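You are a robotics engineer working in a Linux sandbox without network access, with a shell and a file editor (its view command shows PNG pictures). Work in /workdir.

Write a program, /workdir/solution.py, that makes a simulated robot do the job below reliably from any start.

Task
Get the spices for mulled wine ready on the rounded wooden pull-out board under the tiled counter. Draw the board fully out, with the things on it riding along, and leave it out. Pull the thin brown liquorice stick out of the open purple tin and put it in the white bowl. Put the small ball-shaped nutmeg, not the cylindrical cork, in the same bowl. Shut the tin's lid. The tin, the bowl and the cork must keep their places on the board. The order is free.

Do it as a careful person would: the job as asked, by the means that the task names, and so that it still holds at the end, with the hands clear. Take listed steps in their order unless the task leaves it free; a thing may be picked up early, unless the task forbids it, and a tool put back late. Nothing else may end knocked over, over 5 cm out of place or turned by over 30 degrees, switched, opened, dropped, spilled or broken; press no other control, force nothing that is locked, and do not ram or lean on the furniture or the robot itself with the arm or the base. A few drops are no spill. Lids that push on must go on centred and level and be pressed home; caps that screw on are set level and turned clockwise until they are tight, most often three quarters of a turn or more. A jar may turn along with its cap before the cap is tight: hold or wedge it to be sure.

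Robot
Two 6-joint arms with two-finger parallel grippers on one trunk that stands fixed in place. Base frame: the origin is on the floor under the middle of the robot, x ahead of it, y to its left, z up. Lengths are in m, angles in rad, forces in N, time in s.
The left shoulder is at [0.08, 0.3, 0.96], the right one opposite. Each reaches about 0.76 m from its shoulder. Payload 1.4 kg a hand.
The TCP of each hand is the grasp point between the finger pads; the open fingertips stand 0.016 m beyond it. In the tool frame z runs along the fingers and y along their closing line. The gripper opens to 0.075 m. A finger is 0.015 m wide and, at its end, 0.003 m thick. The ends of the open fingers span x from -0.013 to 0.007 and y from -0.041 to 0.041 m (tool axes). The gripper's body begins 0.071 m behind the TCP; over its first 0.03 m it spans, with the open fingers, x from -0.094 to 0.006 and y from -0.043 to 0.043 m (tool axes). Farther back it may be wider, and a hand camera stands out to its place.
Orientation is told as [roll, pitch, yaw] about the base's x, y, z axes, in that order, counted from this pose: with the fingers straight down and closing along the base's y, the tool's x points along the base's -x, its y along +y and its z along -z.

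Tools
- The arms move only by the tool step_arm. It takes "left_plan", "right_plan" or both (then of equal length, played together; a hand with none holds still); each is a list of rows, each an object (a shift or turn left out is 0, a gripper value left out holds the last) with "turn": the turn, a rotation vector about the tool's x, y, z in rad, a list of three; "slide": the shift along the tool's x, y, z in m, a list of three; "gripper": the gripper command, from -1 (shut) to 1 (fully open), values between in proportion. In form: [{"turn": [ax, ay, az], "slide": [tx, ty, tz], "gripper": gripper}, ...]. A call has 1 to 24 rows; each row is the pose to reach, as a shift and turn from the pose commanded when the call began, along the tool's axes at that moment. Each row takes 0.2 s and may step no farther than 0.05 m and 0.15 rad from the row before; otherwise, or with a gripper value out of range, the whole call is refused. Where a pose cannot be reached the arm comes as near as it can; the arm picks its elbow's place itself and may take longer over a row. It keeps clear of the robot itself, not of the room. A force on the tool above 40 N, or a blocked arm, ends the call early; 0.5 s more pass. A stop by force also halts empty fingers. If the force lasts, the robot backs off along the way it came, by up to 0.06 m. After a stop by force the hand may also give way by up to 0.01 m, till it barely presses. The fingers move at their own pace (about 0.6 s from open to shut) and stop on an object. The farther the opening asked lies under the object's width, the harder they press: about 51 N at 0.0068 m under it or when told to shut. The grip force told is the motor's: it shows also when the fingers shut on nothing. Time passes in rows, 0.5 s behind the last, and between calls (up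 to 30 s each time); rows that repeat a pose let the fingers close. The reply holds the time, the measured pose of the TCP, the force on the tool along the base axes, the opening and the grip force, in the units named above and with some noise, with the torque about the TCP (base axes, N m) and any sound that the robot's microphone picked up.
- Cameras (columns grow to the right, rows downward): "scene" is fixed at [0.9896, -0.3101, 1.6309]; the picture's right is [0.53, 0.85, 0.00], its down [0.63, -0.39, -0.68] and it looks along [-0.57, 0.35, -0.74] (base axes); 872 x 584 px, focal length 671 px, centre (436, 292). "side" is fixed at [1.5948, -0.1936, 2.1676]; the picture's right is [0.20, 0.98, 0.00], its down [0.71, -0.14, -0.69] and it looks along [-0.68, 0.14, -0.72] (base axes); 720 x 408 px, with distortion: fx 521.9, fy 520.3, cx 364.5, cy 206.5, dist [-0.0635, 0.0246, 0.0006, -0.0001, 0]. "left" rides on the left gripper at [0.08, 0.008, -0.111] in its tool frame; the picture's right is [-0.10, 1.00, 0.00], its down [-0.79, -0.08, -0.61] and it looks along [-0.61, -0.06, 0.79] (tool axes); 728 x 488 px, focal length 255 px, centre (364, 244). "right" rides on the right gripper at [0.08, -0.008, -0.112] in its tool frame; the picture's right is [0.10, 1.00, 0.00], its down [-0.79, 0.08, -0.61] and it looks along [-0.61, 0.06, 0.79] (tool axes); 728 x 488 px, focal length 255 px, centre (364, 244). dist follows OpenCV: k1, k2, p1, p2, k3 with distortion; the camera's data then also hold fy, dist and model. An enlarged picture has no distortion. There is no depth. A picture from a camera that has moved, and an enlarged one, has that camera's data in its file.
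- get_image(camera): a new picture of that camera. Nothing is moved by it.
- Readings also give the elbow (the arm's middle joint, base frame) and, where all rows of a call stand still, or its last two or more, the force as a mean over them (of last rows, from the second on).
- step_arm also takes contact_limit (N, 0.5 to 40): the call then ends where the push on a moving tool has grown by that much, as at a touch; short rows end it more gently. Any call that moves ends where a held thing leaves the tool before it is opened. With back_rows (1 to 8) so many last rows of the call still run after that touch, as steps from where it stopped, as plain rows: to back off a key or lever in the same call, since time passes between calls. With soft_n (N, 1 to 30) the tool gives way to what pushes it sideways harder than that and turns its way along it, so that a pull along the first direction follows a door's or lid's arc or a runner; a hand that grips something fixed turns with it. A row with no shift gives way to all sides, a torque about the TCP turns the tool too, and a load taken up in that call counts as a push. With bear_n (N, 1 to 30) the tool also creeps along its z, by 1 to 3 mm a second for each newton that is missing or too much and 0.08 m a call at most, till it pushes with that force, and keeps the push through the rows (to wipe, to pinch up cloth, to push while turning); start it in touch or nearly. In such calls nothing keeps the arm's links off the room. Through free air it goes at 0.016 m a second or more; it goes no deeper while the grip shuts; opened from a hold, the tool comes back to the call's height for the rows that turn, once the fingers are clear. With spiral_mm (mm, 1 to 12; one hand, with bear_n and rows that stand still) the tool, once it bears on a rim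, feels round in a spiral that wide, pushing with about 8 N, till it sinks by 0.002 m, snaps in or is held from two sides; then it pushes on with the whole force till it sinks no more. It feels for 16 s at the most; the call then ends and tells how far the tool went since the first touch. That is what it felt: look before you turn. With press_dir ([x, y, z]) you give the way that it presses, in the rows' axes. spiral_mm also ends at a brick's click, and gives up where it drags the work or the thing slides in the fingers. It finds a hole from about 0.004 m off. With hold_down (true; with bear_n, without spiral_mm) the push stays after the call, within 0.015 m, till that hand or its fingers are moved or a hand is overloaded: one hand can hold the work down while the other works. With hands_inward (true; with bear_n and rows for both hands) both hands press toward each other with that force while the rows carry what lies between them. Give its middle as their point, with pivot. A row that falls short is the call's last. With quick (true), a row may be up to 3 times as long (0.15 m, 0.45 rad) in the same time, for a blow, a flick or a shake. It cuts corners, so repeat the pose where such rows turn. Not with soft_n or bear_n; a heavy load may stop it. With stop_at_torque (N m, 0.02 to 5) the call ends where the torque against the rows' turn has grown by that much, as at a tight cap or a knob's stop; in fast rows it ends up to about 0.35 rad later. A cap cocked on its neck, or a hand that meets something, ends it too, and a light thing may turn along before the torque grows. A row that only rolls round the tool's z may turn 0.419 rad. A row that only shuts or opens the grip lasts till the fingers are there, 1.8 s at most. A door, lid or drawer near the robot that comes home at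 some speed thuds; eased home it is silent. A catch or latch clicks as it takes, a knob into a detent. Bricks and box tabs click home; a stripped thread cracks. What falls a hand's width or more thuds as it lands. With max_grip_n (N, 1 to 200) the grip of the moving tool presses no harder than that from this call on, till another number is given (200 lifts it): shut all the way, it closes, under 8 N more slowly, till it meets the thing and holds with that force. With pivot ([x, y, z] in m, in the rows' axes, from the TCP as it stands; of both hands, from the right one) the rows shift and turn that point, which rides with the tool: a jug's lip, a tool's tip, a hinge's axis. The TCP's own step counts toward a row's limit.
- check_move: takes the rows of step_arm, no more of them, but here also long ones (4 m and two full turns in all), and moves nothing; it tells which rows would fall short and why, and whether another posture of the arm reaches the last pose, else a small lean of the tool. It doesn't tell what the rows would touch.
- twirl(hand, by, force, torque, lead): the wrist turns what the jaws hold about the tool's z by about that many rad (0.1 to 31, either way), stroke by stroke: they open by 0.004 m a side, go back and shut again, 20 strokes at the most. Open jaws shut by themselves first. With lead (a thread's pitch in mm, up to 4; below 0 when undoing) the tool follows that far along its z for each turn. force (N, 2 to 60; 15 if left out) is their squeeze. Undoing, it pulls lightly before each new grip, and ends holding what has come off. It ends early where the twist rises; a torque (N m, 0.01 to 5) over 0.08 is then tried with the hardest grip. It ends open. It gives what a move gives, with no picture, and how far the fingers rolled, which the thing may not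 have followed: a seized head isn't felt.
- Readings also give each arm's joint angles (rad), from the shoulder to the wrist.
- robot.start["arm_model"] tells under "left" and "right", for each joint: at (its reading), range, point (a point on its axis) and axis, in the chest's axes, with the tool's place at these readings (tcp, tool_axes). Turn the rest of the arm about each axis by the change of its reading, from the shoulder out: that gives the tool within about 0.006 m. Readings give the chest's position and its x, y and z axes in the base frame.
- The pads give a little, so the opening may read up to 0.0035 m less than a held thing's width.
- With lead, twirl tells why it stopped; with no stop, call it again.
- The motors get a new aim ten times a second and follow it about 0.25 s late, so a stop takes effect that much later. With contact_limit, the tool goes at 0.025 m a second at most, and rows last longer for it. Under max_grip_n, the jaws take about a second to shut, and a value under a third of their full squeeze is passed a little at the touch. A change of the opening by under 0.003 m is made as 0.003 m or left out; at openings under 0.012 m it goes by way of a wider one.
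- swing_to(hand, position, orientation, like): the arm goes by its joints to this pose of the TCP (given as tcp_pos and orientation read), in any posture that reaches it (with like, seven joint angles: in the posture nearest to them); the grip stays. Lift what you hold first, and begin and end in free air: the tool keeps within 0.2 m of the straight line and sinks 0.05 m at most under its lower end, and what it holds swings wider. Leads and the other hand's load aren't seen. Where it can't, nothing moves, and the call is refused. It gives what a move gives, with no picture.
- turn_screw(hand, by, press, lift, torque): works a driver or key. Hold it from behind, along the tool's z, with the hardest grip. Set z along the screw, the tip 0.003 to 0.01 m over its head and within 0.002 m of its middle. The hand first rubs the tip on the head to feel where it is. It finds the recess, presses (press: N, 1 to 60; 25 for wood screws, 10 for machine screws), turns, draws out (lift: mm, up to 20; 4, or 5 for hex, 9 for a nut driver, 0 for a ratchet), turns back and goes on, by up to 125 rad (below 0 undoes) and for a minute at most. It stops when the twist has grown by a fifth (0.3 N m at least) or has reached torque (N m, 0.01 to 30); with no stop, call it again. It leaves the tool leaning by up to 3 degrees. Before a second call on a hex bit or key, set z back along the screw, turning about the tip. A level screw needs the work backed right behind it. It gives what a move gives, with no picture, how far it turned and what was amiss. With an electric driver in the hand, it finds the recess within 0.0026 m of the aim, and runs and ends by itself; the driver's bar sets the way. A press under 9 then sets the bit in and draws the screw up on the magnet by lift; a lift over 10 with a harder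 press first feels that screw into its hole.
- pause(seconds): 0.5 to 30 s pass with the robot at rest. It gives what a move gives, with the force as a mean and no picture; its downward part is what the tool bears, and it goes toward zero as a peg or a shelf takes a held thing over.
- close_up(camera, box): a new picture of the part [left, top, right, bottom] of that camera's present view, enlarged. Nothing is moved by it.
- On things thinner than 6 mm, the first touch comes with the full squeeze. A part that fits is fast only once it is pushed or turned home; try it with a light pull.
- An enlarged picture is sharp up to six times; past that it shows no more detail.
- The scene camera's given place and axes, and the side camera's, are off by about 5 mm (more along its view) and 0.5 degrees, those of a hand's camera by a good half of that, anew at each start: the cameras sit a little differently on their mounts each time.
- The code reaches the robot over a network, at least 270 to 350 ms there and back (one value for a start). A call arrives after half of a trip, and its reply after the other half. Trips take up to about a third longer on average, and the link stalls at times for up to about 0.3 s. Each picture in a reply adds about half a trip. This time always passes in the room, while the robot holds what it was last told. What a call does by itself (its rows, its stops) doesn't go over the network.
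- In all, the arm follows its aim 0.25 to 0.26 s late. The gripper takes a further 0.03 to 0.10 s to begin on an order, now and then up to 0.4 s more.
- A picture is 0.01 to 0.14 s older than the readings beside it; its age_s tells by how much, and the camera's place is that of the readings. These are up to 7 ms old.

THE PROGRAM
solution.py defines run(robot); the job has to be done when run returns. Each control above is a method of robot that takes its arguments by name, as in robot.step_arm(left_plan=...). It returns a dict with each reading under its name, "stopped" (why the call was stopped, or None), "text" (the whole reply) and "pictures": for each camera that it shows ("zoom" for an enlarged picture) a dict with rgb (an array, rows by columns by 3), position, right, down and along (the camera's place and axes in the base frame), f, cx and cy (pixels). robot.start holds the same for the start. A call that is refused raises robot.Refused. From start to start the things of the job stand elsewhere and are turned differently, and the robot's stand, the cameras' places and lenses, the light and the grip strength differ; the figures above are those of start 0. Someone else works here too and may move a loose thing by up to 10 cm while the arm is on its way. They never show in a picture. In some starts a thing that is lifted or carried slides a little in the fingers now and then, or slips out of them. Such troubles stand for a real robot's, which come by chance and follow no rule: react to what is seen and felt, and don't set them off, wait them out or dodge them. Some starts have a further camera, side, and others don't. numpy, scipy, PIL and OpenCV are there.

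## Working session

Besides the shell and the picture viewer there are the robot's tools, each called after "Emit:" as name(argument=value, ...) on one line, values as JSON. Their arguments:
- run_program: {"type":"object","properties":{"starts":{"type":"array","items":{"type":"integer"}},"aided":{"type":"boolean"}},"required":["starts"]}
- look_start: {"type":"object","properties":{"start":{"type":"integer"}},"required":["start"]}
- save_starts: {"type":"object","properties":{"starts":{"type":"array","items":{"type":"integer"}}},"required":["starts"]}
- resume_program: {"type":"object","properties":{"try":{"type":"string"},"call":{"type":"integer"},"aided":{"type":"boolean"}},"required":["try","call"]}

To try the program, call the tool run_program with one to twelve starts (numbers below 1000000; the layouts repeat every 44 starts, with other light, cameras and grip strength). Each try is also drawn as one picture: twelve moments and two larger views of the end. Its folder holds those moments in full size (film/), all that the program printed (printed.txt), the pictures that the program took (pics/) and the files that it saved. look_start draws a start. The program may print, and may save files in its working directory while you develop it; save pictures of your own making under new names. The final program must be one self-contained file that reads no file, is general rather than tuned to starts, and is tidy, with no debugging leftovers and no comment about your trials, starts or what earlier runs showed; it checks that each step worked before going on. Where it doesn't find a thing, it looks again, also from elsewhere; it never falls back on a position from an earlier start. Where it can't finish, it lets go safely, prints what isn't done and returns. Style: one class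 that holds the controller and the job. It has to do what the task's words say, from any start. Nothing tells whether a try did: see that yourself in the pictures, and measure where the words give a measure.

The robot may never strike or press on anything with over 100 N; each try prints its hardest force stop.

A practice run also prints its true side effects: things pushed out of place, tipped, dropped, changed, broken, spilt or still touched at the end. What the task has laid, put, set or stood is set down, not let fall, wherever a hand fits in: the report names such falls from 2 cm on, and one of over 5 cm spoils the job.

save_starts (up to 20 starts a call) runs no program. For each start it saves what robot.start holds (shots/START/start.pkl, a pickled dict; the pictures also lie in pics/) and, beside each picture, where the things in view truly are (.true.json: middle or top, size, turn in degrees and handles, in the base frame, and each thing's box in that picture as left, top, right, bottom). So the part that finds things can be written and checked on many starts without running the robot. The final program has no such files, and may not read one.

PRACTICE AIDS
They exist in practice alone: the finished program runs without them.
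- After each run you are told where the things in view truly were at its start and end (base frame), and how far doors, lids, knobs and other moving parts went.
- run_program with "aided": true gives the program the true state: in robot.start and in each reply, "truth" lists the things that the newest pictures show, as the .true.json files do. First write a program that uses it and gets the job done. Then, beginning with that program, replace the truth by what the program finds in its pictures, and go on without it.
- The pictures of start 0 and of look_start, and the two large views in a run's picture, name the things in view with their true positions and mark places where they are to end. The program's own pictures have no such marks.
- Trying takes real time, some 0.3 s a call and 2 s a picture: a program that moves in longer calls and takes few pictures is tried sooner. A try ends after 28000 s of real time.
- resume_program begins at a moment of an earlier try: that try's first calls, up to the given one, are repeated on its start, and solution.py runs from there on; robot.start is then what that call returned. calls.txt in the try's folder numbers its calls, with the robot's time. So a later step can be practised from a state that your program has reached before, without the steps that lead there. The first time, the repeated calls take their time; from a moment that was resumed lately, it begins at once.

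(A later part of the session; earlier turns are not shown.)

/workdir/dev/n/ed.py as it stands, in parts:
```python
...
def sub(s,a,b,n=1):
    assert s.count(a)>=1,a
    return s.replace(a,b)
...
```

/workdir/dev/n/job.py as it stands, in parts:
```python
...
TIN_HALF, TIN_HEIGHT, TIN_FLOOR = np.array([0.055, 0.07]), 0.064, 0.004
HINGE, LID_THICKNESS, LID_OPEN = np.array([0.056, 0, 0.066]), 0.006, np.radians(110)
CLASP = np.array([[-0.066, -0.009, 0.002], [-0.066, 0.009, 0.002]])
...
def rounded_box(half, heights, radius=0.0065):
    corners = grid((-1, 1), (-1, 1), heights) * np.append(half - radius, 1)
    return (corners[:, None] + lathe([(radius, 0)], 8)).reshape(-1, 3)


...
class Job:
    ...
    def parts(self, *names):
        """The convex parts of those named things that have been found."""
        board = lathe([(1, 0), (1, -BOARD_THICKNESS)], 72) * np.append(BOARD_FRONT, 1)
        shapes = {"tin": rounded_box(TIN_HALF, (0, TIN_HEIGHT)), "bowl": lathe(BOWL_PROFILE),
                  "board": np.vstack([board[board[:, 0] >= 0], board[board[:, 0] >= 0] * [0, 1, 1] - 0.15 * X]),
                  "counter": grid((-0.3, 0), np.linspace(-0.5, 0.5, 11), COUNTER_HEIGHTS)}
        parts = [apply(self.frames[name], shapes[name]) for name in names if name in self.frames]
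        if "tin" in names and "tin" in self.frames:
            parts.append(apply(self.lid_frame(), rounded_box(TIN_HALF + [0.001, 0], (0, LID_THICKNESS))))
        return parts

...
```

```bash
cd /workdir/dev/n; sed -n 800,1200p job.py; cat wrap.py; cat ed.py; cat stub.py; cat lg.py
```

```text
        if in_sight:
            self.things.pop(name, None)
            searches += [(where, None) for where in NEEDED[name]]
        finds = []
        for where, near in searches:
            score, frame = self.search(view, name, where, near)
            margin = score - NEEDED[name][where] + KNOWN * (near is not None)
            if margin > 0 and not (name == "nutmeg" and where == "board" and self.like_cork(view, frame, score)):
                finds.append((margin, frame, where))
        if finds:
            _, self.things[name], self.whereabouts[name] = max(finds, key=lambda find: find[0])
        return bool(finds)

    def like_cork(self, view, frame, score):
        """Whether the cork's outline fits there almost as well as a ball's with this score."""
        return self.search(view, "cork", "board", frame)[0] > score - 0.1

    def spot(self, name, cameras):
        """Looks for a thing with these cameras as they stand, and for the cork till that is found.

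        From the fixed cameras' height the cork can look like a ball, so they seek the nutmeg only beside it.
        """
        for camera in cameras:
            anywhere = name not in self.things or "cork" not in self.things or self.whereabouts[name] == "board"
            around = np.vstack(self.parts("tin", "bowl", *["board"] * anywhere))
            view = self.look(camera, around[apply(inv(self.frames["counter"]), around)[:, 0] > 0])
            if view is None:
                continue
            cork_known = "cork" in self.things or self.recognise(view, "cork")
            if (cork_known or name == "stick" or camera in HANDS) and self.recognise(view, name):
                return True
        return False

    def locate(self, name):
        """Finds a thing: as the cameras stand, then with the arms out of the way, then from close by."""
        if self.working and name in self.things and self.spot(name, [self.working]):
            return
        self.park()
        if self.spot(name, self.fixed_cameras):
            return
        tin = self.frames["tin"]
        likely = self.things[name][:3, 3] if name in self.things else tin[:3, 3] + 0.1 * tin[:3, 0] * (name == "nutmeg")
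        for target in (likely, tin[:3, 3], self.frames["bowl"][:3, 3]):
            for hand in HANDS:
                for side in (0.0, 0.6, -0.6):
                    self.peer(hand, target, side)
                    if self.spot(name, [hand]):
                        return
        self.things.clear()
        raise RuntimeError(f"the {name} is nowhere to be seen")

    def survey(self):
        """Takes the arms aside, and finds the tin, the bowl, the counter's edge and the board."""
        for hand in HANDS:
            self.centre_camera(hand)
            self.play(hand, [PARKED], 0.028)
        for camera in self.fixed_cameras:
            self.frames = {}
            view = self.picture(camera, grid((0.2, 0.9), (-0.6, 0.6), [BOARD_TOP]))
            purple = np.uint8((view["hues"][PURPLE] > 0.25) & view["clear"])
            _, _, sizes, centres = cv2.connectedComponentsWithStats(purple)
            if len(sizes) < 2:
                continue
            eye = view["frame"][:3, 3]
            ray = view["frame"][:3, :3] @ np.append(centres[1 + sizes[1:, -1].argmax()] - view["centre"], view["f"])
            middle = eye + ray * (BOARD_TOP + 0.06 - eye[2]) / ray[2] - 0.06 * Z
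            around = pose(middle) @ turn(Z, np.arange(12) * np.pi / 6)
            if not (self.fit(view, "tin", around @ pose(-0.02 * X), (0.02, 0.02, 0.2))
                    and self.fit(view, "bowl", around @ pose(0.22 * X), (0.06, 0.06, 0.001))):
                continue
            self.fit(view, "tin", [self.frames["tin"]], (0.01, 0.01, 0.1))
            guesses = self.frames["tin"] @ pose(np.outer([-0.08, -0.13], X))
            if not self.fit(view, "counter", guesses, (0.03, 0.001, 0.02), 0.25):
                continue
            middle = (inv(self.frames["counter"]) @ (self.frames["tin"] + self.frames["bowl"]) / 2)[1, 3]
            guesses = self.frames["counter"] @ pose(grid((0.02, 0.05, 0.1, 0.17), middle + np.array([-0.04, 0.04]), [0]))
            if self.fit(view, "board", guesses, (0.03, 0.04, 0.001), 0.3):
                self.look("scene")
                return True
        return False

    # The job

    def pull(self, hand, outward, room):
        """Pulls at the board in short steps. Gives how far the hand came and whether it met the stop."""
        start, moved = self.tool(hand)[:3, 3], [0.0, 0.0]
        for asked in np.arange(0.01, room + 0.1, 0.01):
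            slide = self.tool(hand)[:3, :3].T @ outward * 0.01
            self.step(hand, [{"slide": (slide * share).tolist()} for share in (0.5, 1)])
            moved.append((self.tool(hand)[:3, 3] - start) @ outward)
            if self.opening(hand) < BOARD_THICKNESS / 2:
                break
            if self.state["stopped"] or asked - moved[-1] > 0.05:
                return moved[-1], moved[-1] > room - 0.04
            if moved[-1] > room - 0.04 and asked > 0.025 and moved[-1] - moved[-3] < 0.01:
                return moved[-1], True
        return moved[-1], False

    def draw_board(self):
        """Tells whether the board is at its stop; if not, pinches its edge and pulls it there."""
        if self.drawn is not None:
            self.park()
            self.look("scene")
            back = (self.drawn - self.travels()).min()
            if back < 0.006:
                return True
            self.frames["board"], self.drawn = self.frames["board"] @ pose(-back * X), None
        hand, board = "right", self.frames["board"]
        outward, room = board[:3, 0], BOARD_OUT - (inv(self.frames["counter"]) @ board)[0, 3]
        self.spot("nutmeg", self.fixed_cameras)
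        self.calibrate(hand)
        angle, swing, tilt, side = np.radians(grid(range(-30, 61, 5), range(-30, 31, 10), (0, 6, 12), (-90, 90))).T
        rim = np.c_[np.cos(angle), np.sin(angle)]
        normal = unit(np.c_[rim / BOARD_FRONT, 0 * angle])
        inside = np.c_[rim * BOARD_FRONT, 0 * angle - BOARD_THICKNESS / 2] - 0.022 * normal
        heading = np.arctan2(-normal[:, 1], -normal[:, 0]) + swing
        grips = pose(inside) @ pointing(heading, np.pi / 2 - tilt) @ turn(Z, side)
        shifts = np.stack([0.07 * normal, 0 * normal, 0 * normal + (room + 0.02) * X, 0.06 * normal + room * X], 1)
        routes = board @ pose(shifts) @ grips[:, None]
        bonus = -0.015 * tilt - 0.005 * np.abs(swing) - 0.003 * np.abs(angle - 0.35)
        k = self.choose(hand, routes, bonus, FULLY_OPEN, 0.02, False)[1]
        if k is None:
            raise RuntimeError("the board's edge is out of reach")
        self.grip(hand, FULLY_OPEN)
        self.approach(hand, routes[k, 0])
        self.creep(hand, routes[k, 0], routes[k, 1])
        self.grip(hand, 0.0)
        moved, at_stop = self.pull(hand, outward, room)
        self.slide(hand, pose(-0.012 * outward * at_stop) @ self.tool(hand))
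        self.grip(hand, FULLY_OPEN)
        self.slide(hand, pose(board[:3, :3] @ shifts[k, 0]) @ self.tool(hand))
        if self.ride(moved * outward) @ outward > moved - 0.02 and at_stop:
            self.drawn = self.travels()
        return self.drawn is not None

    def travels(self):
        """How far the tin and the bowl are from the counter's edge."""
        return np.array([(inv(self.frames["counter"]) @ self.frames[name])[0, 3] for name in ("tin", "bowl")])

    def ride(self, guess):
        """Measures how far the board has carried its things, and moves their models along."""
        tin, corners = self.frames["tin"], np.vstack(self.parts("tin", "bowl"))
        view = self.picture("scene", np.vstack([corners, corners + guess]))
        bowl = self.frames.pop("bowl")
        if not self.fit(view, "tin", pose(np.outer([1, 0.7, 0.35, 0], guess)) @ tin, (0.02, 0.008, 0.03)):
            self.frames["tin"] = pose(guess) @ tin
        shift = (self.frames["tin"] - tin)[:3, 3]
        self.frames.update(bowl=pose(shift) @ bowl, board=pose(shift) @ self.frames["board"])
        self.things = {name: pose(shift) @ frame for name, frame in self.things.items()}
        self.fit(view, "bowl", [self.frames["bowl"]], (0.01, 0.01, 0.001))
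        return shift

    def hand_for(self, name):
        """The hand that takes a thing best, and if it can, straight on to the bowl."""
        merits = {}
        for hand in HANDS:
            merit, direct = self.prospect(hand, name, self.things[name], self.whereabouts[name])
            merits[hand] = merit + 0.006 * (1 + self.relays[name]) * direct
        if max(merits.values()) == -np.inf:
            self.things.clear()
            raise RuntimeError(f"no hand can get at the {name}")
        return max(merits, key=merits.get)

    def hover(self, hand, name):
        """Brings the hand over a thing and looks at it again, till it lies as planned. Gives the way down."""
        where = self.whereabouts[name]
        for _ in range(4):
            planned = self.things[name]
            route = self.plan_grasp(hand, name, planned, where)[1]
            if route is None:
                break
            self.approach(hand, route[0])
            self.spot(name, [hand] + self.fixed_cameras)
            if name not in self.things or self.whereabouts[name] != where:
                break
            move = inv(planned) @ self.things[name]
            if norm(move[:3, 3] * [0.4 if name == "stick" else 1, 1, 1]) < 0.008 and abs(move[1, 0]) < 0.15:
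                return pose((self.things[name] - planned)[:3, 3]) @ route
        raise RuntimeError(f"the {name} isn't where the {hand} hand can take it")

    def pick(self, name):
        """Sets the fingertips down on both sides of a thing, grips it and lifts it."""
        hand = self.hand_for(name)
        self.calibrate(hand)
        self.grip(hand, OPENINGS[name])
        route = self.hover(hand, name)
        self.settle(hand, route[0])
        self.slide(hand, route[2])
        self.settle(hand, route[2], 0.0015)
        self.slide(hand, pose(0.005 * Z) @ route[3], pace=0.006)
        self.press(hand, 2)
        self.grip(hand, 0.0, 25)
        self.held = name, inv(route[3]) @ self.things.pop(name)
        self.check_hold(hand)
        self.slide(hand, route[0])
        self.settle(hand, route[0], 0.005)

    def check_hold(self, hand):
        name = self.held[0]
        if not 0.8 < self.opening(hand) / CAPSULES[name][1] < 3:
            self.held = None
            raise RuntimeError(f"the {hand} hand doesn't hold the {name}")

    def put_down(self, hand):
        """Sets the held thing down in the bowl or, if that is out of reach, on the board for the other hand."""
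        self.check_hold(hand)
        (name, grasp), tool = self.held, self.tool(hand)
        merit, route, frame = self.plan_into_bowl(hand, name, tool @ grasp, tool)
        where = "bowl" if merit > (-0.006 if hand == "right" else 0.0) else "board"
        if where == "board":
            _, route, frame = self.plan_relay(hand, name, tool @ grasp, tool)
        if route is None:
            raise RuntimeError(f"no place to set the {name} down")
        bowl = self.frames["bowl"]
        self.approach(hand, route[0])
        self.check_hold(hand)
        self.look("scene")
        if norm((self.frames["bowl"] - bowl)[:3, 3]) > 0.015:
            raise RuntimeError("the bowl has been moved")
        self.slide(hand, route[2])
        self.slide(hand, route[3], pace=0.006)
        self.settle(hand, route[3], 0.004)
        self.grip(hand, self.opening(hand) + 0.014)
        self.held, self.things[name], self.whereabouts[name] = None, frame, where
        self.relays[name] += where == "board"
        self.slide(hand, route[0])

    def bring(self, name, *goals):
        """Tells whether a thing is seen on one of these surfaces; if not, moves it on."""
        if not self.held:
            self.locate(name)
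            if self.whereabouts[name] in goals:
                return True
            self.pick(name)
        self.put_down(self.working)
        return False

    def lid_angle(self):
        """Finds the tin anew, and the angle at which its lid's outline shows best."""
        view, fits = self.picture("scene", np.vstack(self.parts("tin", "bowl"))), []
        tin = self.frames["tin"]
        for self.lid in np.radians([0, 30, 55, 80, 95, 110]):
            self.fit(view, "tin", [tin], (0.015, 0.015, 0.1))
            fits.append((self.outline_merit(view), self.frames["tin"]))
        self.frames["tin"] = max(fits, key=lambda fit: fit[0])[1]
        merits = {}
        for self.lid in np.radians([0, 4, 8, 12, *range(20, 111, 10)]):
            merits[self.lid] = self.outline_merit(view)
        return max(merits, key=merits.get)

    def outline_merit(self, view):
        points, normals, hues = self.edges(view, "tin")
        drop, seen = contrast(view, project(view, points), normals, hues, 4)
        return (np.clip(drop, 0, 0.3) - 0.15)[seen].sum()

    def shut_lid(self):
        """Tells whether the lid is seen to be shut; if not, guides it down with the shut fingers."""
        self.park()
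        self.lid = self.lid_angle()
        if self.lid == 0:
            return True
        lid = self.lid
        arc = turn(Y, np.linspace(lid, 0, 9)) @ pose([-0.08, 0, LID_THICKNESS + 0.002])
        tips = (self.frames["tin"] @ pose(HINGE) @ arc)[:, :3, 3]
        tips = np.vstack([tips[0] + 0.04 * self.lid_frame()[:3, 2], tips, tips[-1] + 0.06 * Z])
        swing, tilt = grid(np.linspace(-0.6, 0.6, 9), np.radians([48, 55, 62, 69])).T
        axes = pose(axes=self.frames["tin"][:3, :3]) @ pointing(np.pi + swing, tilt) @ pose(-0.016 * Z)
        routes, bonus = pose(tips) @ axes[:, None], -0.005 * np.abs(swing) - 0.01 * np.abs(tilt - 0.96)
        self.lid = 0.0
        plans = {hand: self.choose(hand, routes[:, :-2], bonus - 0.01 * (hand == "left"), 0.0) for hand in HANDS}
        self.lid, hand = lid, max(HANDS, key=lambda arm: plans[arm][0])
        if plans[hand][1] is None:
            raise RuntimeError("the lid is out of reach")
        route = routes[plans[hand][1]]
        self.calibrate(hand)
        self.grip(hand, 0.0)
        self.approach(hand, route[0])
        self.slide(hand, *route[1:-1], pace=0.008)
        self.press(hand, 9)
        self.lid = 0.0
        self.slide(hand, route[-1])
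        return False

    def back_off(self):
        """Draws an empty working hand back from whatever it has met."""
        hand = self.working
        if self.held and self.opening(hand) < 0.8 * CAPSULES[self.held[0]][1]:
            self.held = None
        if hand and not self.held:
            self.grip(hand, min(self.opening(hand) + 0.02, FULLY_OPEN))
            self.step(hand, [{"slide": [0, 0, -0.01 * row]} for row in range(1, 6)])

    def let_go(self):
        """Lowers a thing that is still held till it touches, and opens the hand."""
        if self.held:
            hand = self.working
            down, height = -self.tool(hand)[2, :3], self.tool(hand)[2, 3] - BOARD_TOP - 0.012
            self.step(hand, [{"slide": (down * depth).tolist()} for depth in np.linspace(0, height, 24)], contact_limit=15)
            self.held = None
            self.back_off()

    def withdraw(self):
        self.park()
        return True

    def persist(self, tries, step, *arguments):
        """Repeats a step till it tells that it is done."""
        for _ in range(tries):
            try:
                if step(*arguments):
                    return True
            except (RuntimeError, self.robot.Refused) as trouble:
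                print(trouble)
                self.back_off()
        self.let_go()
        return False

    def run(self):
        """Goes through the job twice: the second round finds that each part still holds, or mends it."""
        done = dict.fromkeys(("board out", "lid shut", "nutmeg in the bowl", "stick in the bowl"), False)
        for _ in range(2 * self.persist(3, self.survey)):
            done["board out"] = self.persist(4, self.draw_board)
            if self.persist(8, self.bring, "stick", "board", "bowl"):
                done["lid shut"] = self.persist(5, self.shut_lid)
            for name in ("nutmeg", "stick"):
                done[f"{name} in the bowl"] = self.persist(8, self.bring, name, "bowl")
        self.persist(3, self.withdraw)
        missing = [goal for goal, reached in done.items() if not reached]
        print("Not done: " + ", ".join(missing) if missing else "Done.")


def run(robot):
    Job(robot).run()
# practice wrapper: logs what job.py does, saves views for replay
import sys,pickle,copy,time,traceback,builtins
import numpy as np, cv2
import job
from job import *
np.set_printoptions(precision=1,suppress=True,linewidth=200)
NAMES={'stick':'liquorice root','nutmeg':'nutmeg'}
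class Proxy:
    def __init__(s,r): s.r=r;s.start=r.start;s.Refused=r.Refused;s.T={};s.n=0;s.note(r.start)
    def note(s,o):
        s.fresh=set()
        tr=o.get('truth') or []
        tr=tr['things'] if isinstance(tr,dict) else tr
        for t in tr: s.T[t['name']]=t;s.fresh.add(t['name'])
        if o.get('pictures'): s.pics=o['pictures']
    def __getattr__(s,k):
        f=getattr(s.r,k)
        def g(**a):
            o=f(**a);s.n+=1;s.note(o);return o
        return g
class Logged(Job):
    def __init__(s,r):
        s.f=open('log.txt','w',buffering=1);s.k=0;s.depth=0;Job.__init__(s,Proxy(r));job.print=lambda *a:(s.log('PRINT',*a),builtins.print(*a))
    def log(s,*a): print('%3d %5.1f'%(s.robot.n,s.state['time_s']),' '*s.depth,*a,file=s.f)
    def off(s):
        T=s.robot.T
        return np.r_[s.frames['tin'][:2,3]-T['sweet tin']['centre'][:2],0] if 'sweet tin' in T and 'tin' in s.frames else np.zeros(3)
    def step(s,hand,rows,**o):
        Job.step(s,hand,rows,**o);st=s.state
        x=[l[:200] for l in st['text'].split('\n') if 'heard' in l or 'reach' in l or 'short' in l]
        if st['stopped'] or x: s.log('!!',hand,st['stopped'],x,'F',np.array(st[hand+'_force']))
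    def grip(s,hand,o,force=200):
        Job.grip(s,hand,o,force);s.log('grip',hand,'%.3f -> %.4f'%(o,s.opening(hand)),'F',np.array(s.state[hand+'_force']))
    def slide(s,hand,*tools,**k):
        Job.slide(s,hand,*tools,**k);m=(s.tool(hand)-tools[-1])[:3,3]*1e3
        if s.verbose:s.log('slide miss',m,'F',np.array(s.state[hand+'_force']))
    verbose=False
    def travel(s,hand,goal):
        q0=s.joints(hand);rec=[];pl=s.play;s.play=lambda h,p,pc:(rec.append(p),pl(h,p,pc))
        try:Job.travel(s,hand,goal)
        finally: del s.play
        pickle.dump(dict(hand=hand,q0=q0,path=rec[0],job={k:getattr(s,k) for k in('error','frames','things','lid','held')},opening=s.opening(hand)),open('path%03d.pkl'%s.robot.n,'wb'))
        g=s.clearance(hand,rec[0],s.opening(hand));m=(s.tool(hand)-s.chain(hand,goal)[0])[:3,3]*1e3
        if s.held or g.min()<.025 or norm(m)>12:s.log('travel',hand,'gap %.0f (ends %.0f %.0f)'%(g.min()*1e3,g[0]*1e3,g[-1]*1e3),'miss',m)
    def align(s,*a):
        r=Job.align(s,*a);s.al=r;return r
    def picture(s,camera,around=None):
        before=copy.deepcopy({k:getattr(s,k) for k in('camera_shift','error','doubt','frames','things','whereabouts','lid','held','working')})
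        v=Job.picture(s,camera,around);p=s.robot.pics;p=dict(p.get('zoom') or p[camera]);p['rgb']=cv2.imencode('.png',p['rgb'])[1]
        s.k+=1;v['id']=s.k
        pickle.dump(dict(camera=camera,around=around,pic=p,job=before,state={k:x for k,x in s.state.items() if k!='pictures'},T=s.robot.T,fresh=s.robot.fresh,caller=[f.name for f in traceback.extract_stack() if f.filename.endswith('job.py')],
            start={k:({c:{a:(b if a!='rgb' else b.shape) for a,b in q.items()} for c,q in x.items()} if k=='pictures' else x) for k,x in s.robot.start.items()}),open('v%03d.pkl'%s.k,'wb'))
        return v
    def look(s,camera,around=None):
        t=s.tool(camera) if camera in HANDS else s.frames['tin'].copy()
        v=Job.look(s,camera,around)
        if camera in HANDS:
            n=s.tool(camera);s.log('look#%d'%s.k,camera,'%d/%d'%s.al[2:],'OK' if v['matched'] else 'NOMATCH','d',(n-t)[:3,3]*1e3,np.degrees(turn_vector(n@inv(t))),'err',np.degrees(s.error[camera][:6]),s.error[camera][6:]*1e3)
        else:s.log('look#%d'%s.k,camera,'%d/%d'%s.al[2:],v is not None,'dtin',(s.frames['tin']-t)[:2,3]*1e3,'off',s.off()[:2]*1e3)
        return v
    def press(s,hand,force):
        a=s.tool(hand);Job.press(s,hand,force);b=s.tool(hand)
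        s.log('press',force,'d',(b-a)[:3,3]*1e3,'tips %.1f'%(1e3*apply(b,np.vstack(finger_blocks(s.opening(hand))[:2]))[:,2].min()),'F',np.array(s.state[hand+'_force']))
    def hover(s,hand,name):
        s.route=Job.hover(s,hand,name);return s.route
    def check_hold(s,hand):
        if getattr(s,'route',None) is not None:
            s.log('grasp miss',(inv(s.route[3])@s.tool(hand))[:3,3]*1e3,np.degrees(turn_vector(inv(s.route[3])@s.tool(hand))));s.route=None
        Job.check_hold(s,hand)
    def recognise(s,view,name):
        s.sr=[];r=Job.recognise(s,view,name);T=s.robot.T;t=T.get(NAMES.get(name,name));e=''
        if r and t:
            f=s.things[name];e='err %s'%((f[:3,3]-t['centre']-s.off())*1e3).round()+(' dyaw %.0f'%((np.degrees(np.arctan2(f[1,0],f[0,0]))-t['yaw']+90)%180-90) if name=='stick' else '')
        s.log('  rec',name,s.whereabouts[name] if r else 'NO',' '.join(s.sr),e,'' if NAMES.get(name,name) in s.robot.fresh else '(unseen)');return r
    def search(s,view,name,where,near=None):
        sc,f=Job.search(s,view,name,where,near);s.sr.append('%s:%.2f'%(where[:3] if near is None else 'near'+name[0],sc));return sc,f
    def xsearch(s,view,name,where,near=None):
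        sc,f=Job.search(s,view,name,where,near);T=s.robot.T;t=T.get(NAMES.get(name)) or next((x for k,x in T.items() if name in k),None)
        e=''
        if t: e='err %s'%((f[:3,3]-t['centre']-s.off())*1e3)+(' dyaw %.0f'%((np.degrees(np.arctan2(f[1,0],f[0,0]))-t['yaw']+90)%180-90) if name=='stick' else '')
        s.log('  search' if near is None else '  near',name,where,'%.2f'%sc,e or (f[:3,3]*1e3).round());return sc,f
    def lid_angle(s):
        a=Job.lid_angle(s);s.log('lid#%d'%s.k,round(np.degrees(a)),s.robot.T.get('sweet tin lid',{}).get('now'));return a
    def pull(s,*a):
        r=Job.pull(s,*a);s.log('pull',r,'room %.3f'%a[2],'F',np.array(s.state['right_force']));return r
    def ride(s,g):
        r=Job.ride(s,g);s.log('ride#%d'%s.k,r*1e3,g*1e3,s.robot.T.get('pull-out board',{}).get('now'));return r
    def plan_grasp(s,hand,name,frame,where):
        r=Job.plan_grasp(s,hand,name,frame,where)
        if not s.quiet:s.log('plan',hand,name,where,'%.0f'%(r[0]*1e3),'' if r[1] is None else 'tilt %.0f'%np.degrees(np.arccos(-r[1][-1][2,2])))
        return r
    quiet=False
    def plan_relay(s,*a):
        s.quiet=True;r=Job.plan_relay(s,*a);s.quiet=False;s.log('relay %.0f'%(r[0]*1e3));return r
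    def plan_into_bowl(s,*a):
        r=Job.plan_into_bowl(s,*a);s.log('bowlplan',a[0],'%.0f'%(r[0]*1e3));return r
def traced(n):
    def f(s,*a):
        s.log('>',n,*[x for x in a if isinstance(x,str)]);s.depth+=1
        try:return getattr(Job,n)(s,*a)
        finally:s.depth-=1
    setattr(Logged,n,f)
for n in 'draw_board pick put_down locate shut_lid back_off let_go'.split():traced(n)
def run(robot):
    j=Logged(robot);t=time.process_time()
    try:j.run()
    except Exception:
        j.log(traceback.format_exc());raise
    j.log('cpu %.0f'%(time.process_time()-t))

class Assisted(Logged):
    """practice only: wrong detections are replaced by the truth; extra pictures are taken"""
    def true(s,name):
        tn=NAMES.get(name,name)
        if tn not in s.robot.fresh: return None
        t=s.robot.T[tn];f=pose(np.array(t['centre'])+s.off())
        f=f@turn(Z,np.radians(t['yaw'])) if name=='stick' else f@turn(Y,np.pi/2*(name=='cork'))
        p=f[:3,3];w='bowl' if norm((p-s.frames['bowl'][:3,3])[:2])<.055 else 'tin' if (np.abs((inv(s.frames['tin'])@f)[:2,3])<TIN_HALF).all() else 'board'
        return f,w
    def recognise(s,view,name):
        r=Logged.recognise(s,view,name);t=s.true(name)
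        if r and t is not None and not(norm((inv(t[0])@s.things[name])[:3,3]*[.4 if name=='stick' else 1,1,.3])<(.03 if t[1]=='bowl' else .02) and s.whereabouts[name]==t[1]):
            s.log('WRONG',name)
        return r
def run_assisted(robot):
    j=Assisted(robot);t=time.process_time()
    try:j.run()
    except Exception:
        j.log(traceback.format_exc());raise
    j.log('cpu %.0f'%(time.process_time()-t))
import re
def sub(s,a,b,n=1):
    assert s.count(a)>=1,a
    return s.replace(a,b)
def meth(s,name,new):
    """replace a method (or remove it) by name"""
    a=re.search(r'(    @staticmethod\n)?    def %s\('%name,s).start()
    m=re.compile(r'\n\n(    (def |@|# )|\ndef )').search(s,s.index('def '+name+'(',a))
    return s[:a]+new.strip('\n')+s[m.start():] if new else s[:a]+s[m.start()+2:]
import sys; sys.path.insert(0, '/workdir/dev/n')
from wrap import run_assisted as run
# short digest of run logs
import sys,glob,re
for pat in sys.argv[1:]:
  for r in sorted(glob.glob('/workdir/runs/'+pat),key=lambda p:(p.split('_')[0],int(p.split('start')[-1]))):
    L=open(r+'/log.txt').read().split('\n');o=[]
    for l in L:
        t=l[10:].strip();n=l[:3].strip()
        if t.startswith('press'):
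            m=re.match(r'press (\d+) d \[(.*?)\] tips (\S+)',t);o.append('p%s(%s,dz%s)'%(m[1],m[3],m[2].split()[-1]))
        elif t.startswith('> pick'):o.append('| '+t[7:10])
        elif t.startswith('grip') and ' 0.000 ->' in t:o.append(t[5].upper()+'%.0f'%(1e3*float(t.split()[4])))
        elif t.startswith('relay'):o.append(t.replace(' ',''))
        elif t.startswith('lid#'):o.append('lid'+'/'.join(t.split()[1:]))
        elif t.startswith(('PRINT','WRONG','Traceback')):o.append('**%s %s**'%(n,t.replace('PRINT ','')[:70]))
        elif t.startswith('!!') and 'None' not in t:o.append('**%s %s**'%(n,t[:60]))
        elif 'thud' in t:o.append('thud')
        elif 'NOMATCH' in t:o.append('nomatch@'+n)
        elif t.startswith('rec') and ' NO ' in t and 'unseen' not in t:o.append('no-%s@%s'%(t[4:7],n))
    print(r.split('/')[-1],L[-2][4:9],' '.join(o))
```

```bash
cd /workdir/dev/n; cat t2.py; echo ------; cat s6.py; echo ------; cat rep.py; echo -----; cat q5.py; echo ----; cat s2.py; ls /workdir/runs | tail -40
```

```text
# kinematic dry run with the truth
from job import *
import job,pickle,sys,time
sys.path.insert(0,'..');import kin
np.set_printoptions(precision=3,suppress=True,linewidth=220)
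class Fake:
    Refused=KeyError
    def __init__(s,n): s.start=pickle.load(open(f'/workdir/shots/{n}/start.pkl','rb'))
class J(Job):
    def __init__(s,n):
        Job.__init__(s,Fake(n));s.state={k:v for k,v in s.state.items() if k!='pictures'};s.T=T=kin.truth(n);s.log=[]
        fr=lambda p,y=-135:pose([p[0],p[1],.8])@turn(Z,np.radians(y))
        s.frames['tin']=fr(T['sweet tin']['centre']);s.frames['bowl']=fr(T['soup bowl']['centre'])
        s.frames['board']=fr(np.array(T['pull-out board']['handles'][0])-.275*kin.U);s.frames['counter']=s.frames['board']@pose(-.025*X)
        s.things['stick']=pose(T['liquorice root']['centre'])@turn(Z,np.radians(T['liquorice root']['yaw']))
        for k,t in T.items():
            if 'cork' in k: s.things['cork']=pose(t['centre'])@turn(Y,np.pi/2)
        s.things['nutmeg']=pose([*T['nutmeg']['centre'][:2],.8105])
    def centre_camera(s,h):pass
    def survey(s):return True
    def play(s,hand,path,pace):
        s.el=min(s.el,np.array(path)[:,2].min());s.j5=min(s.j5,np.sin(np.array(path)[:,4]).min());q=np.zeros(7);q[JOINTS]=path[-1];s.state[hand+'_joint angles']=q
    def step(s,*a,**k):pass
    def travel(s,hand,goal):
        rec=[];pl=s.play
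        s.play=lambda h,p,pc:(rec.append(p),pl(h,p,pc))
        try:Job.travel(s,hand,goal)
        finally: del s.play
        g=s.clearance(hand,rec[0],s.opening(hand));P=s.chain(hand,rec[0])[0][:,:3,3]
        if s.held and (g.min()<.012 or P[:,2].max()>1): s.log.append('carry[gap %.0f zmax %.0f edge %.0f]'%(g.min()*1e3,(P[:,2].max()-.8)*1e3,s.inside_edge(P).min()*1e3))
        elif not s.held and g.min()<min(.015,g[-1]-.003): s.log.append('TRAVEL %.0f'%(g.min()*1e3))
    def grip(s,hand,o,force=200):
        s.state[hand+'_gripper_width']=o if o or force==200 else 2*CAPSULES[s.cur][1]
    def look(s,c,around=None):
        if c=='scene':return None
        s.error[c][0]=1e-9;s.doubt[c]=s.doubt[c]*.1
        return dict(matched=True)
    def spot(s,name,c):
        if name in s.things:s.cur=name
        return True
    def pull(s,hand,o,room):
        s.slide(hand,pose(.15*o)@s.tool(hand));t=s.tool(hand);l=inv(s.frames['board'])@t
        s.log.append('pull v%.2f'%l[1,3]+s.e());return .15,True
    def ride(s,g):
        for k in('tin','bowl','board'):s.frames[k]=pose(g)@s.frames[k]
        s.things={k:pose(g)@f for k,f in s.things.items()};return g
    def lid_angle(s):return s.lid
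    def pick(s,name):
        Job.pick(s,name);h=s.working;t=s.tool(h)
        s.log.append('%s %s m%.0f tilt%.0f'%(h[0].upper(),name,s.merit[h,name]*1e3,np.degrees(np.arccos(-t[2,2])))+s.e())
    merit={};el=9;j5=9
    def e(s):
        r=' e%.2f'%s.el+(' J5=%.2f'%s.j5 if s.j5<.45 else '');s.el=s.j5=9;return r
    def plan_grasp(s,hand,name,*a):
        r=Job.plan_grasp(s,hand,name,*a);s.merit[hand,name]=r[0];return r
    def plan_into_bowl(s,*a):
        r=Job.plan_into_bowl(s,*a);s.lm=r[0];return r
    def plan_relay(s,*a):
        r=Job.plan_relay(s,*a);s.lm=r[0];return r
    def put_down(s,h):
        n=s.held[0];Job.put_down(s,h);s.log.append('->%s m%.0f'%(s.whereabouts[n],s.lm*1e3)+s.e())
    def shut_lid(s):
        r=Job.shut_lid(s)
        if not r:s.log.append('lid '+s.working[0].upper()+s.e())
        return r
if __name__=='__main__':
  for n in map(int,sys.argv[1:]):
    j=J(n);t0=time.time();j.run();print(n,' | '.join(j.log),'%.0fs'%(time.time()-t0),flush=True)
------
from rep import *
ims=[]
for a in sys.argv[2:]:
    r,k=a.split(':');j,d=load('/workdir/runs/%s/v%03d.pkl'%(r,int(k)))
    im=bgr(j.robot.pic);v=j.picture('scene',d['around']);t0=j.frames['tin'].copy()
    wire(im,v,j.parts('tin'),(0,255,255))
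    j.lid=j.lid_angle();wire(im,v,j.parts('tin'))
    cv2.putText(im,a+' lid %.0f'%np.degrees(j.lid),(4,24),0,.7,(0,255,255),2);ims.append(im)
c=int(sys.argv[1]);mont(ims,c,min(728,1500//c))
------
# replay helpers
from job import *
import job,pickle,sys,glob,copy
from core import mont
np.set_printoptions(precision=1,suppress=True,linewidth=220)
class Rob:
    Refused=KeyError
    def __init__(s,d):
        s.start=copy.deepcopy(d['start'])
        for c,p in s.start['pictures'].items(): p['rgb']=np.zeros(p['rgb'],np.uint8)
        s.pic=dict(d['pic'],rgb=cv2.imdecode(d['pic']['rgb'],1))
    def get_image(s,camera):return dict(pictures={camera:s.pic})
    def close_up(s,camera,box):return dict(pictures=dict(zoom=s.pic))
def load(f,cls=Job):
    d=pickle.load(open(f,'rb'));j=cls(Rob(d));j.state=d['state']
    for k,v in d['job'].items():setattr(j,k,v)
    return j,d
def wire(im,v,parts,c=(0,255,0)):
    for p in parts:
        p=p[(p-v['frame'][:3,3])@v['frame'][:3,2]>.005]
        if len(p)>2:cv2.polylines(im,[cv2.convexHull(np.round(project(v,p)).astype(np.int32))],True,c,1)
    return im
def bgr(p):return np.ascontiguousarray(p['rgb'][...,::-1]).copy()
-----
from rep import *
import job
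D=[]
for r in sorted(glob.glob('/workdir/runs/021_*')+glob.glob('/workdir/runs/016_*')):
    if r.endswith('t23'):continue
    got={}
    for f in sorted(glob.glob(r+'/v*.pkl')):
        d=pickle.load(open(f,'rb'))
        if d['caller'][-1]=='lid_angle' or 'lid_angle' in d['caller']: got.setdefault(d['T']['sweet tin lid']['now']<5,f)
    for shut,f in got.items():
        j,d=load(f);j.lid=0. if shut else LID_OPEN;v=j.picture('scene',d['around']);D.append((shut,j,v,j.frames['tin'].copy()))
print(len(D))
orig=Job.parts
def mk(dx,dy,lo,hi,rad):
    def parts(s,*n):
        p=orig(s,*n)
        if 'tin' in n and 'tin' in s.frames:p[-1]=apply(s.lid_frame(),rounded_box(TIN_HALF+[dx,dy],(lo,hi),rad))
        return p
    return parts
for P in [(.001,0,0,.006,.0065),(0,0,0,.004,.0065),(0,0,0,.003,.0065),(0,-.001,0,.004,.0065),(0,-.001,0,.002,.0065),(-.001,-.001,0,.003,.0065),(0,-.002,0,.003,.0065),(.001,0,0,.003,.0065),(.001,-.001,0,.003,.0065)]:
    Job.parts=mk(*P);o={0:[],1:[]}
    for shut,j,v,t in D:
        j.frames['tin']=t;j.fit(v,'tin',[t],(.012,.012,.05))
        p,n,h=j.edges(v,'tin');dr,se=contrast(v,project(v,p),n,h,2.5);o[shut].append(np.clip(dr,0,.3)[se].mean())
    print(P,'open %.4f min %.3f  shut %.4f min %.3f'%(np.mean(o[0]),min(o[0]),np.mean(o[1]),min(o[1])))
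----
from rep import *
ims=[]
for a in sys.argv[2:]:
    r,k=a.split(':');j,d=load('/workdir/runs/%s/v%03d.pkl'%(r,int(k)))
    im=bgr(j.robot.pic)
    v=j.look(d['camera'],d['around'])
    if v is not None:
        wire(im,v,j.parts('tin','bowl'))
        for n,f in j.things.items():
            for p in project(v,apply(f,j.spine(n))):cv2.circle(im,tuple(int(x) for x in p),1,(0,0,255),-1)
    cv2.putText(im,a+' '+d['camera'],(4,24),0,.7,(0,255,255),2);ims.append(im)
c=int(sys.argv[1]);mont(ims,c,min(728,1500//c))
013_start1
013_start18
013_start2
013_start22
013_start7
013_start9
014_start10
014_start3
014_start4
014_start5
014_start6
014_start8
015_start3
016_start11
016_start12
016_start13
016_start14
016_start3
016_start4
016_start6
016_start8
017_start3
018_start11
019_start11
020_start11
021_start0
021_start11
021_start15
021_start16
021_start17
021_start19
021_start20
021_start21
021_start23
021_start24
021_start25
021_start3
022_start23
023_start23
024_start23
```

```bash
cd /workdir/dev/n; cp job.py job_v4.py; cat > e6.py <<'EOF'
from ed import *
s=open('job.py').read()
s=sub(s,'np.array([0.056, 0, 0.066]), 0.006, np.radians(110)','np.array([0.056, 0, 0.066]), 0.004, np.radians(110)')
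s=sub(s,'rounded_box(TIN_HALF + [0.001, 0], (0, LID_THICKNESS))','rounded_box(TIN_HALF, (0, LID_THICKNESS))')
open('job.py','w').write(s)
EOF
python3 e6.py; grep -n "LID_THICKNESS" job.py; grep -h "lid#" /workdir/runs/021_*/log.txt /workdir/runs/016_*/log.txt | awk '{print $4,$5}' | sort | uniq -c; cat /workdir/runs/021_start23/log.txt | cut -c1-200
```

```text
37:HINGE, LID_THICKNESS, LID_OPEN = np.array([0.056, 0, 0.066]), 0.004, np.radians(110)
296:            parts.append(apply(self.lid_frame(), rounded_box(TIN_HALF, (0, LID_THICKNESS))))
319:                box_distance(apply(inv(self.lid_frame()), points), LID_THICKNESS / 2 * Z, [*TIN_HALF, LID_THICKNESS / 2]),
330:                (apply(self.lid_frame(), np.vstack([border(TIN_HALF, LID_THICKNESS / 2), CLASP])), LID_THICKNESS / 2),
361:            return BOARD_TOP + radius + (TIN_FLOOR if self.lid > 0.5 else HINGE[2] + LID_THICKNESS)
1062:        arc = turn(Y, np.linspace(lid, 0, 9)) @ pose([-0.08, 0, LID_THICKNESS + 0.002])
     36 0 -0.0
      1 0 110.0
      1 0 96.1
      1 110 108.6
      1 110 109.8
      1 110 109.9
     16 110 110.0
      4 20 -0.0
      4 4 -0.0
  5   4.0  look#3 scene 59/60 True dtin [-11.9   1.9] off [-2.4  4.4]
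  5   4.0  > draw_board
  6   4.0   look#4 scene 79/79 True dtin [-0.   0.1] off [-2.5  4.5]
  6   4.0     rec cork NO boa:0.25  (unseen)
  7   4.0   look#5 side 123/125 True dtin [0. 0.] off [-2.5  4.5]
  7   4.0     rec cork board boa:0.56  (unseen)
  7   4.0     rec nutmeg board tin:0.31 bow:0.00 boa:0.53 nearc:0.12 err [-5.  2.  1.] 
 11  14.6   look#6 right 172/175 OK d [-3.   2.9  0.9] [-0.4 -0.2  2.2] err [ 0.3 -0.1  0.   0.1 -1.2 -1.5] [ 0.1 -1.8  0. ]
 14  17.8   look#7 right 177/188 OK d [ 0.4 -3.8 -0.3] [-0.2 -0.2 -0.3] err [-0.1  0.2 -0.2 -0.  -1.1 -1.8] [-2.2 -1.7  1. ]
 15  19.5   grip right 0.075 -> 0.0749 F [-3.9 -1.4  0.4]
 27  37.4   grip right 0.000 -> 0.0300 F [-0.7  0.3 -0.8]
 45  58.9   pull (np.float64(0.15504596380254568), True) room 0.151 F [ 23.6  11.9 -10.9]
 47  61.2   grip right 0.075 -> 0.0749 F [ 0.5  0.4 -3.1]
 49  63.2   ride#8 [-105.1 -105.7    0. ] [-106.2 -112.9    0. ] 0.2
 49  63.2  > locate stick
 51  67.9   look#9 scene 98/103 True dtin [0.3 0.1] off [-1.4  4.8]
 51  67.9     rec stick tin tin:0.52 bow:-0.15 boa:0.30 err [-1.  0.  0.] dyaw -1 
 51  67.9  > pick stick
 51  67.9   plan right stick tin -inf 
 51  67.9   plan left stick tin -2 tilt 48
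 51  67.9   bowlplan left -inf
 54  74.9   look#10 left 87/108 OK d [-10.6  -6.1  20.4] [-4.5 -0.7  3.2] err [-0.1 -1.7 -0.6 -0.5 -0.6  4.7] [-8.8 -1.8  0.4]
 57  78.1   look#11 left 96/149 OK d [-0.7  1.6 -1.6] [-0.2  0.2  0.3] err [-0.2 -1.7 -0.4 -0.6 -0.7  5. ] [-10.1  -1.    0.1]
 58  80.0   grip left 0.026 -> 0.0264 F [0.3 1.7 0.9]
 58  80.0   plan left stick tin -4 tilt 48
 59  84.8   travel left gap 25 (ends 51 25) miss [-0.7  0.5  3. ]
 60  84.8   look#12 left 169/208 OK d [ -5.1   7.2 -10.7] [ 0.3 -1.1 -0.3] err [-0.2  0.1 -0.8 -2.7 -0.4  4.2] [-21.6   7.9   1.2]
 60  84.8     rec stick NO nears:0.00  
 61  84.8   look#13 scene 77/77 True dtin [-0.7 -0. ] off [-2.1  4.8]
 61  84.8     rec stick tin nears:0.52 tin:0.52 bow:-0.15 boa:0.21 err [-0.  1.  0.] dyaw -1 
 70  99.0   press 2 d [  5.2  -1.2 -10.6] tips 807.0 F [-5.1  2.9  3.2]
 71 101.0   grip left 0.000 -> 0.0092 F [-1.6  0.8  3.2]
 71 101.0   grasp miss [-8.3  4.2  4.8] [-0.5 -3.5  0.9]
 74 106.2  > put_down left
 74 106.2   bowlplan left -inf
 74 106.2   bowlplan right 11
 74 106.2   bowlplan right 13
 74 106.2   relay 14
 75 112.0   travel left gap 26 (ends 35 26) miss [-4.   4.9 -2.6]
 79 115.1   look#14 scene 76/76 True dtin [0. 0.] off [  5.9 -26.2]
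 83 124.3   !! left stopped in row 1 (left hand): the arm was blocked (hand on something outside); the commanded pose is now the measured one [] F [ 0.6 -0.1  0. ]
 83 124.3  PRINT the left arm was stopped: stopped in row 1 (left hand): the arm was blocked (hand on something outside); the commanded pose is now the measured one
 83 124.3  > back_off
 83 124.3  > put_down left
 83 124.3   bowlplan left -inf
 83 124.3   bowlplan right 13
 83 124.3   relay 14
 84 130.4   travel left gap 29 (ends 31 29) miss [-6.7  2.3 -2.2]
 86 131.4   look#15 scene 71/76 True dtin [0. 0.] off [-27.1  -5.2]
 89 137.5   grip left 0.023 -> 0.0231 F [-3.   2.6  2.4]
 90 139.5  > locate stick
 91 139.5   look#16 left 47/209 NOMATCH d [0. 0. 0.] [ 0. -0.  0.] err [-0.2  0.1 -0.8 -2.7 -0.4  4.2] [-21.6   7.9   1.2]
 91 139.5     rec stick board nears:0.60 tin:0.00 bow:0.07 boa:0.60 err [23.  8.  0.] dyaw -0 
 91 139.5  > shut_lid
 93 144.2   lid#17 0 110.0
 93 144.2  > locate nutmeg
 94 144.2   look#18 scene 96/102 True dtin [0. 0.] off [-27.1  -5.2]
 94 144.2     rec nutmeg board nearn:0.48 nearc:0.10 tin:0.28 bow:-0.12 boa:0.48 nearc:0.10 err [29.  7.  1.] 
 94 144.2   WRONG nutmeg
 94 144.2  > pick nutmeg
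 94 144.2   plan right nutmeg board 12 tilt 22
 94 144.2   bowlplan right 7
 94 144.2   plan left nutmeg board 9 tilt 43
 94 144.2   bowlplan left -inf
 97 152.0   look#19 right 113/196 OK d [0.1 1.5 0.1] [ 0.4 -0.   0.1] err [-0.1  0.3 -0.3 -0.2 -1.5 -1.7] [-3.  -1.1  1.2]
 98 153.7   grip right 0.046 -> 0.0459 F [-5.6 -3.3 -2.4]
 98 153.7   plan right nutmeg board 12 tilt 22
100 157.0   look#20 right 65/150 NOMATCH d [0. 0. 0.] [ 0. -0. -0.] err [-0.1  0.3 -0.3 -0.2 -1.5 -1.7] [-3.  -1.1  1.2]
100 157.0     rec nutmeg board nearn:0.60 nearc:0.17 tin:0.06 bow:0.00 boa:0.60 nearc:0.16 err [27.  7.  1.] 
100 157.0   WRONG nutmeg
108 168.7   press 2 d [-0.4 -0.2 -7.4] tips 800.1 F [ 2.4 -0.3  5.6]
109 171.1   grip right 0.000 -> 0.0185 F [-5.7 -2.6  2.8]
109 171.1   grasp miss [-0.9 -1.4  1.8] [ 0.5 -0.  -0.1]
111 174.3  > put_down right
111 174.3   bowlplan right 7
112 178.8   travel right gap 33 (ends 41 36) miss [-0.9 -1.3 -3.6]
113 178.8   look#21 scene 18/60 True dtin [0. 0.] off [-29.1  -5.2]
117 186.6   grip right 0.032 -> 0.0320 F [-2.3 -0.3 -0.2]
118 188.6  > locate nutmeg
119 188.6   look#22 right 80/199 NOMATCH d [0. 0. 0.] [0. 0. 0.] err [-0.1  0.3 -0.3 -0.2 -1.5 -1.7] [-3.  -1.1  1.2]
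119 188.6     rec nutmeg bowl nearn:0.37 tin:0.05 bow:0.41 boa:0.19 err [22.  0.  6.] 
119 188.6  > locate stick
120 188.6   look#23 right 79/199 NOMATCH d [0. 0. 0.] [0. 0. 0.] err [-0.1  0.3 -0.3 -0.2 -1.5 -1.7] [-3.  -1.1  1.2]
120 188.6     rec stick NO nears:0.28  
122 194.3   look#24 scene 93/102 True dtin [0. 0.] off [-29.1  -5.2]
122 194.3     rec stick NO nears:0.15  
123 194.3   look#25 side 35/108 False dtin [0. 0.] off [-29.1  -5.2]
125 199.8   look#26 right 82/173 NOMATCH d [0. 0. 0.] [-0. -0. -0.] err [-0.1  0.3 -0.3 -0.2 -1.5 -1.7] [-3.  -1.1  1.2]
126 199.8   look#27 right 82/173 NOMATCH d [0. 0. 0.] [-0. -0. -0.] err [-0.1  0.3 -0.3 -0.2 -1.5 -1.7] [-3.  -1.1  1.2]
126 199.8     rec stick board nears:0.58 tin:0.12 bow:0.05 boa:0.58 err [26.  8.  0.] dyaw -0 
126 199.8  > pick stick
126 199.8   plan right stick board 12 tilt 28
126 199.8   bowlplan right 8
126 199.8   plan left stick board 13 tilt 22
126 199.8   bowlplan left -inf
127 202.6   grip right 0.026 -> 0.0261 F [-5.5 -4.3 -1.6]
127 202.6   plan right stick board 12 tilt 28
129 204.1   look#28 right 48/158 NOMATCH d [0. 0. 0.] [-0. -0. -0.] err [-0.1  0.3 -0.3 -0.2 -1.5 -1.7] [-3.  -1.1  1.2]
129 204.1     rec stick board nears:0.59 tin:0.38 bow:0.00 boa:0.59 err [28.  8.  0.] dyaw 1 
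134 212.7   press 2 d [ 1.1  0.7 -7.1] tips 801.7 F [2.7 2.7 4.1]
135 214.7   grip right 0.000 -> 0.0089 F [3.4 3.5 4.4]
135 214.7   grasp miss [-3.8  0.4  0.1] [-0.2 -0.9  0. ]
137 217.9  > put_down right
137 217.9   bowlplan right 8
138 223.9   travel right gap 30 (ends 55 30) miss [-0.2  5.  18. ]
141 226.1   look#29 scene 57/100 True dtin [0. 0.] off [-8.1 33.8]
147 236.0   grip right 0.023 -> 0.0228 F [-3.  -1.3  3.6]
148 238.4  > locate stick
149 238.4   look#30 right 36/165 NOMATCH d [0. 0. 0.] [0. 0. 0.] err [-0.1  0.3 -0.3 -0.2 -1.5 -1.7] [-3.  -1.1  1.2]
149 238.4     rec stick NO nears:0.13  
150 242.4   travel right gap 10 (ends 10 158) miss [ 5.3 -2.6  3.8]
151 242.4   look#31 scene 60/60 True dtin [0. 0.] off [109.9  85.8]
151 242.4     rec stick bowl nears:0.36 tin:0.12 bow:0.35 boa:0.18 err [-97. -88.  23.] dyaw 0 
151 242.4   WRONG stick
151 242.4  > draw_board
152 242.4   look#32 scene 67/67 True dtin [0. 0.] off [109.9  85.8]
152 242.4  > locate stick
153 242.4   look#33 scene 67/67 True dtin [0. 0.] off [109.9  85.8]
153 242.4     rec stick bowl nears:0.36 tin:0.14 bow:0.34 boa:0.16 err [-98. -87.  21.] dyaw 0 
153 242.4   WRONG stick
153 242.4  > shut_lid
154 242.4   lid#34 0 96.1
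154 242.4  > locate nutmeg
155 242.4   look#35 scene 67/67 True dtin [0. 0.] off [109.9  85.8]
155 242.4     rec nutmeg bowl nearn:0.50 tin:0.00 bow:0.50 boa:0.20 err [-106.  -84.    8.] 
155 242.4   WRONG nutmeg
155 242.4  > locate stick
156 242.4   look#36 scene 67/67 True dtin [0. 0.] off [109.9  85.8]
156 242.4     rec stick bowl nears:0.43 tin:0.15 bow:0.42 boa:0.16 err [-97. -88.  22.] dyaw 0 
156 242.4   WRONG stick
156 242.4  PRINT Done.
156 242.4  cpu 31
```

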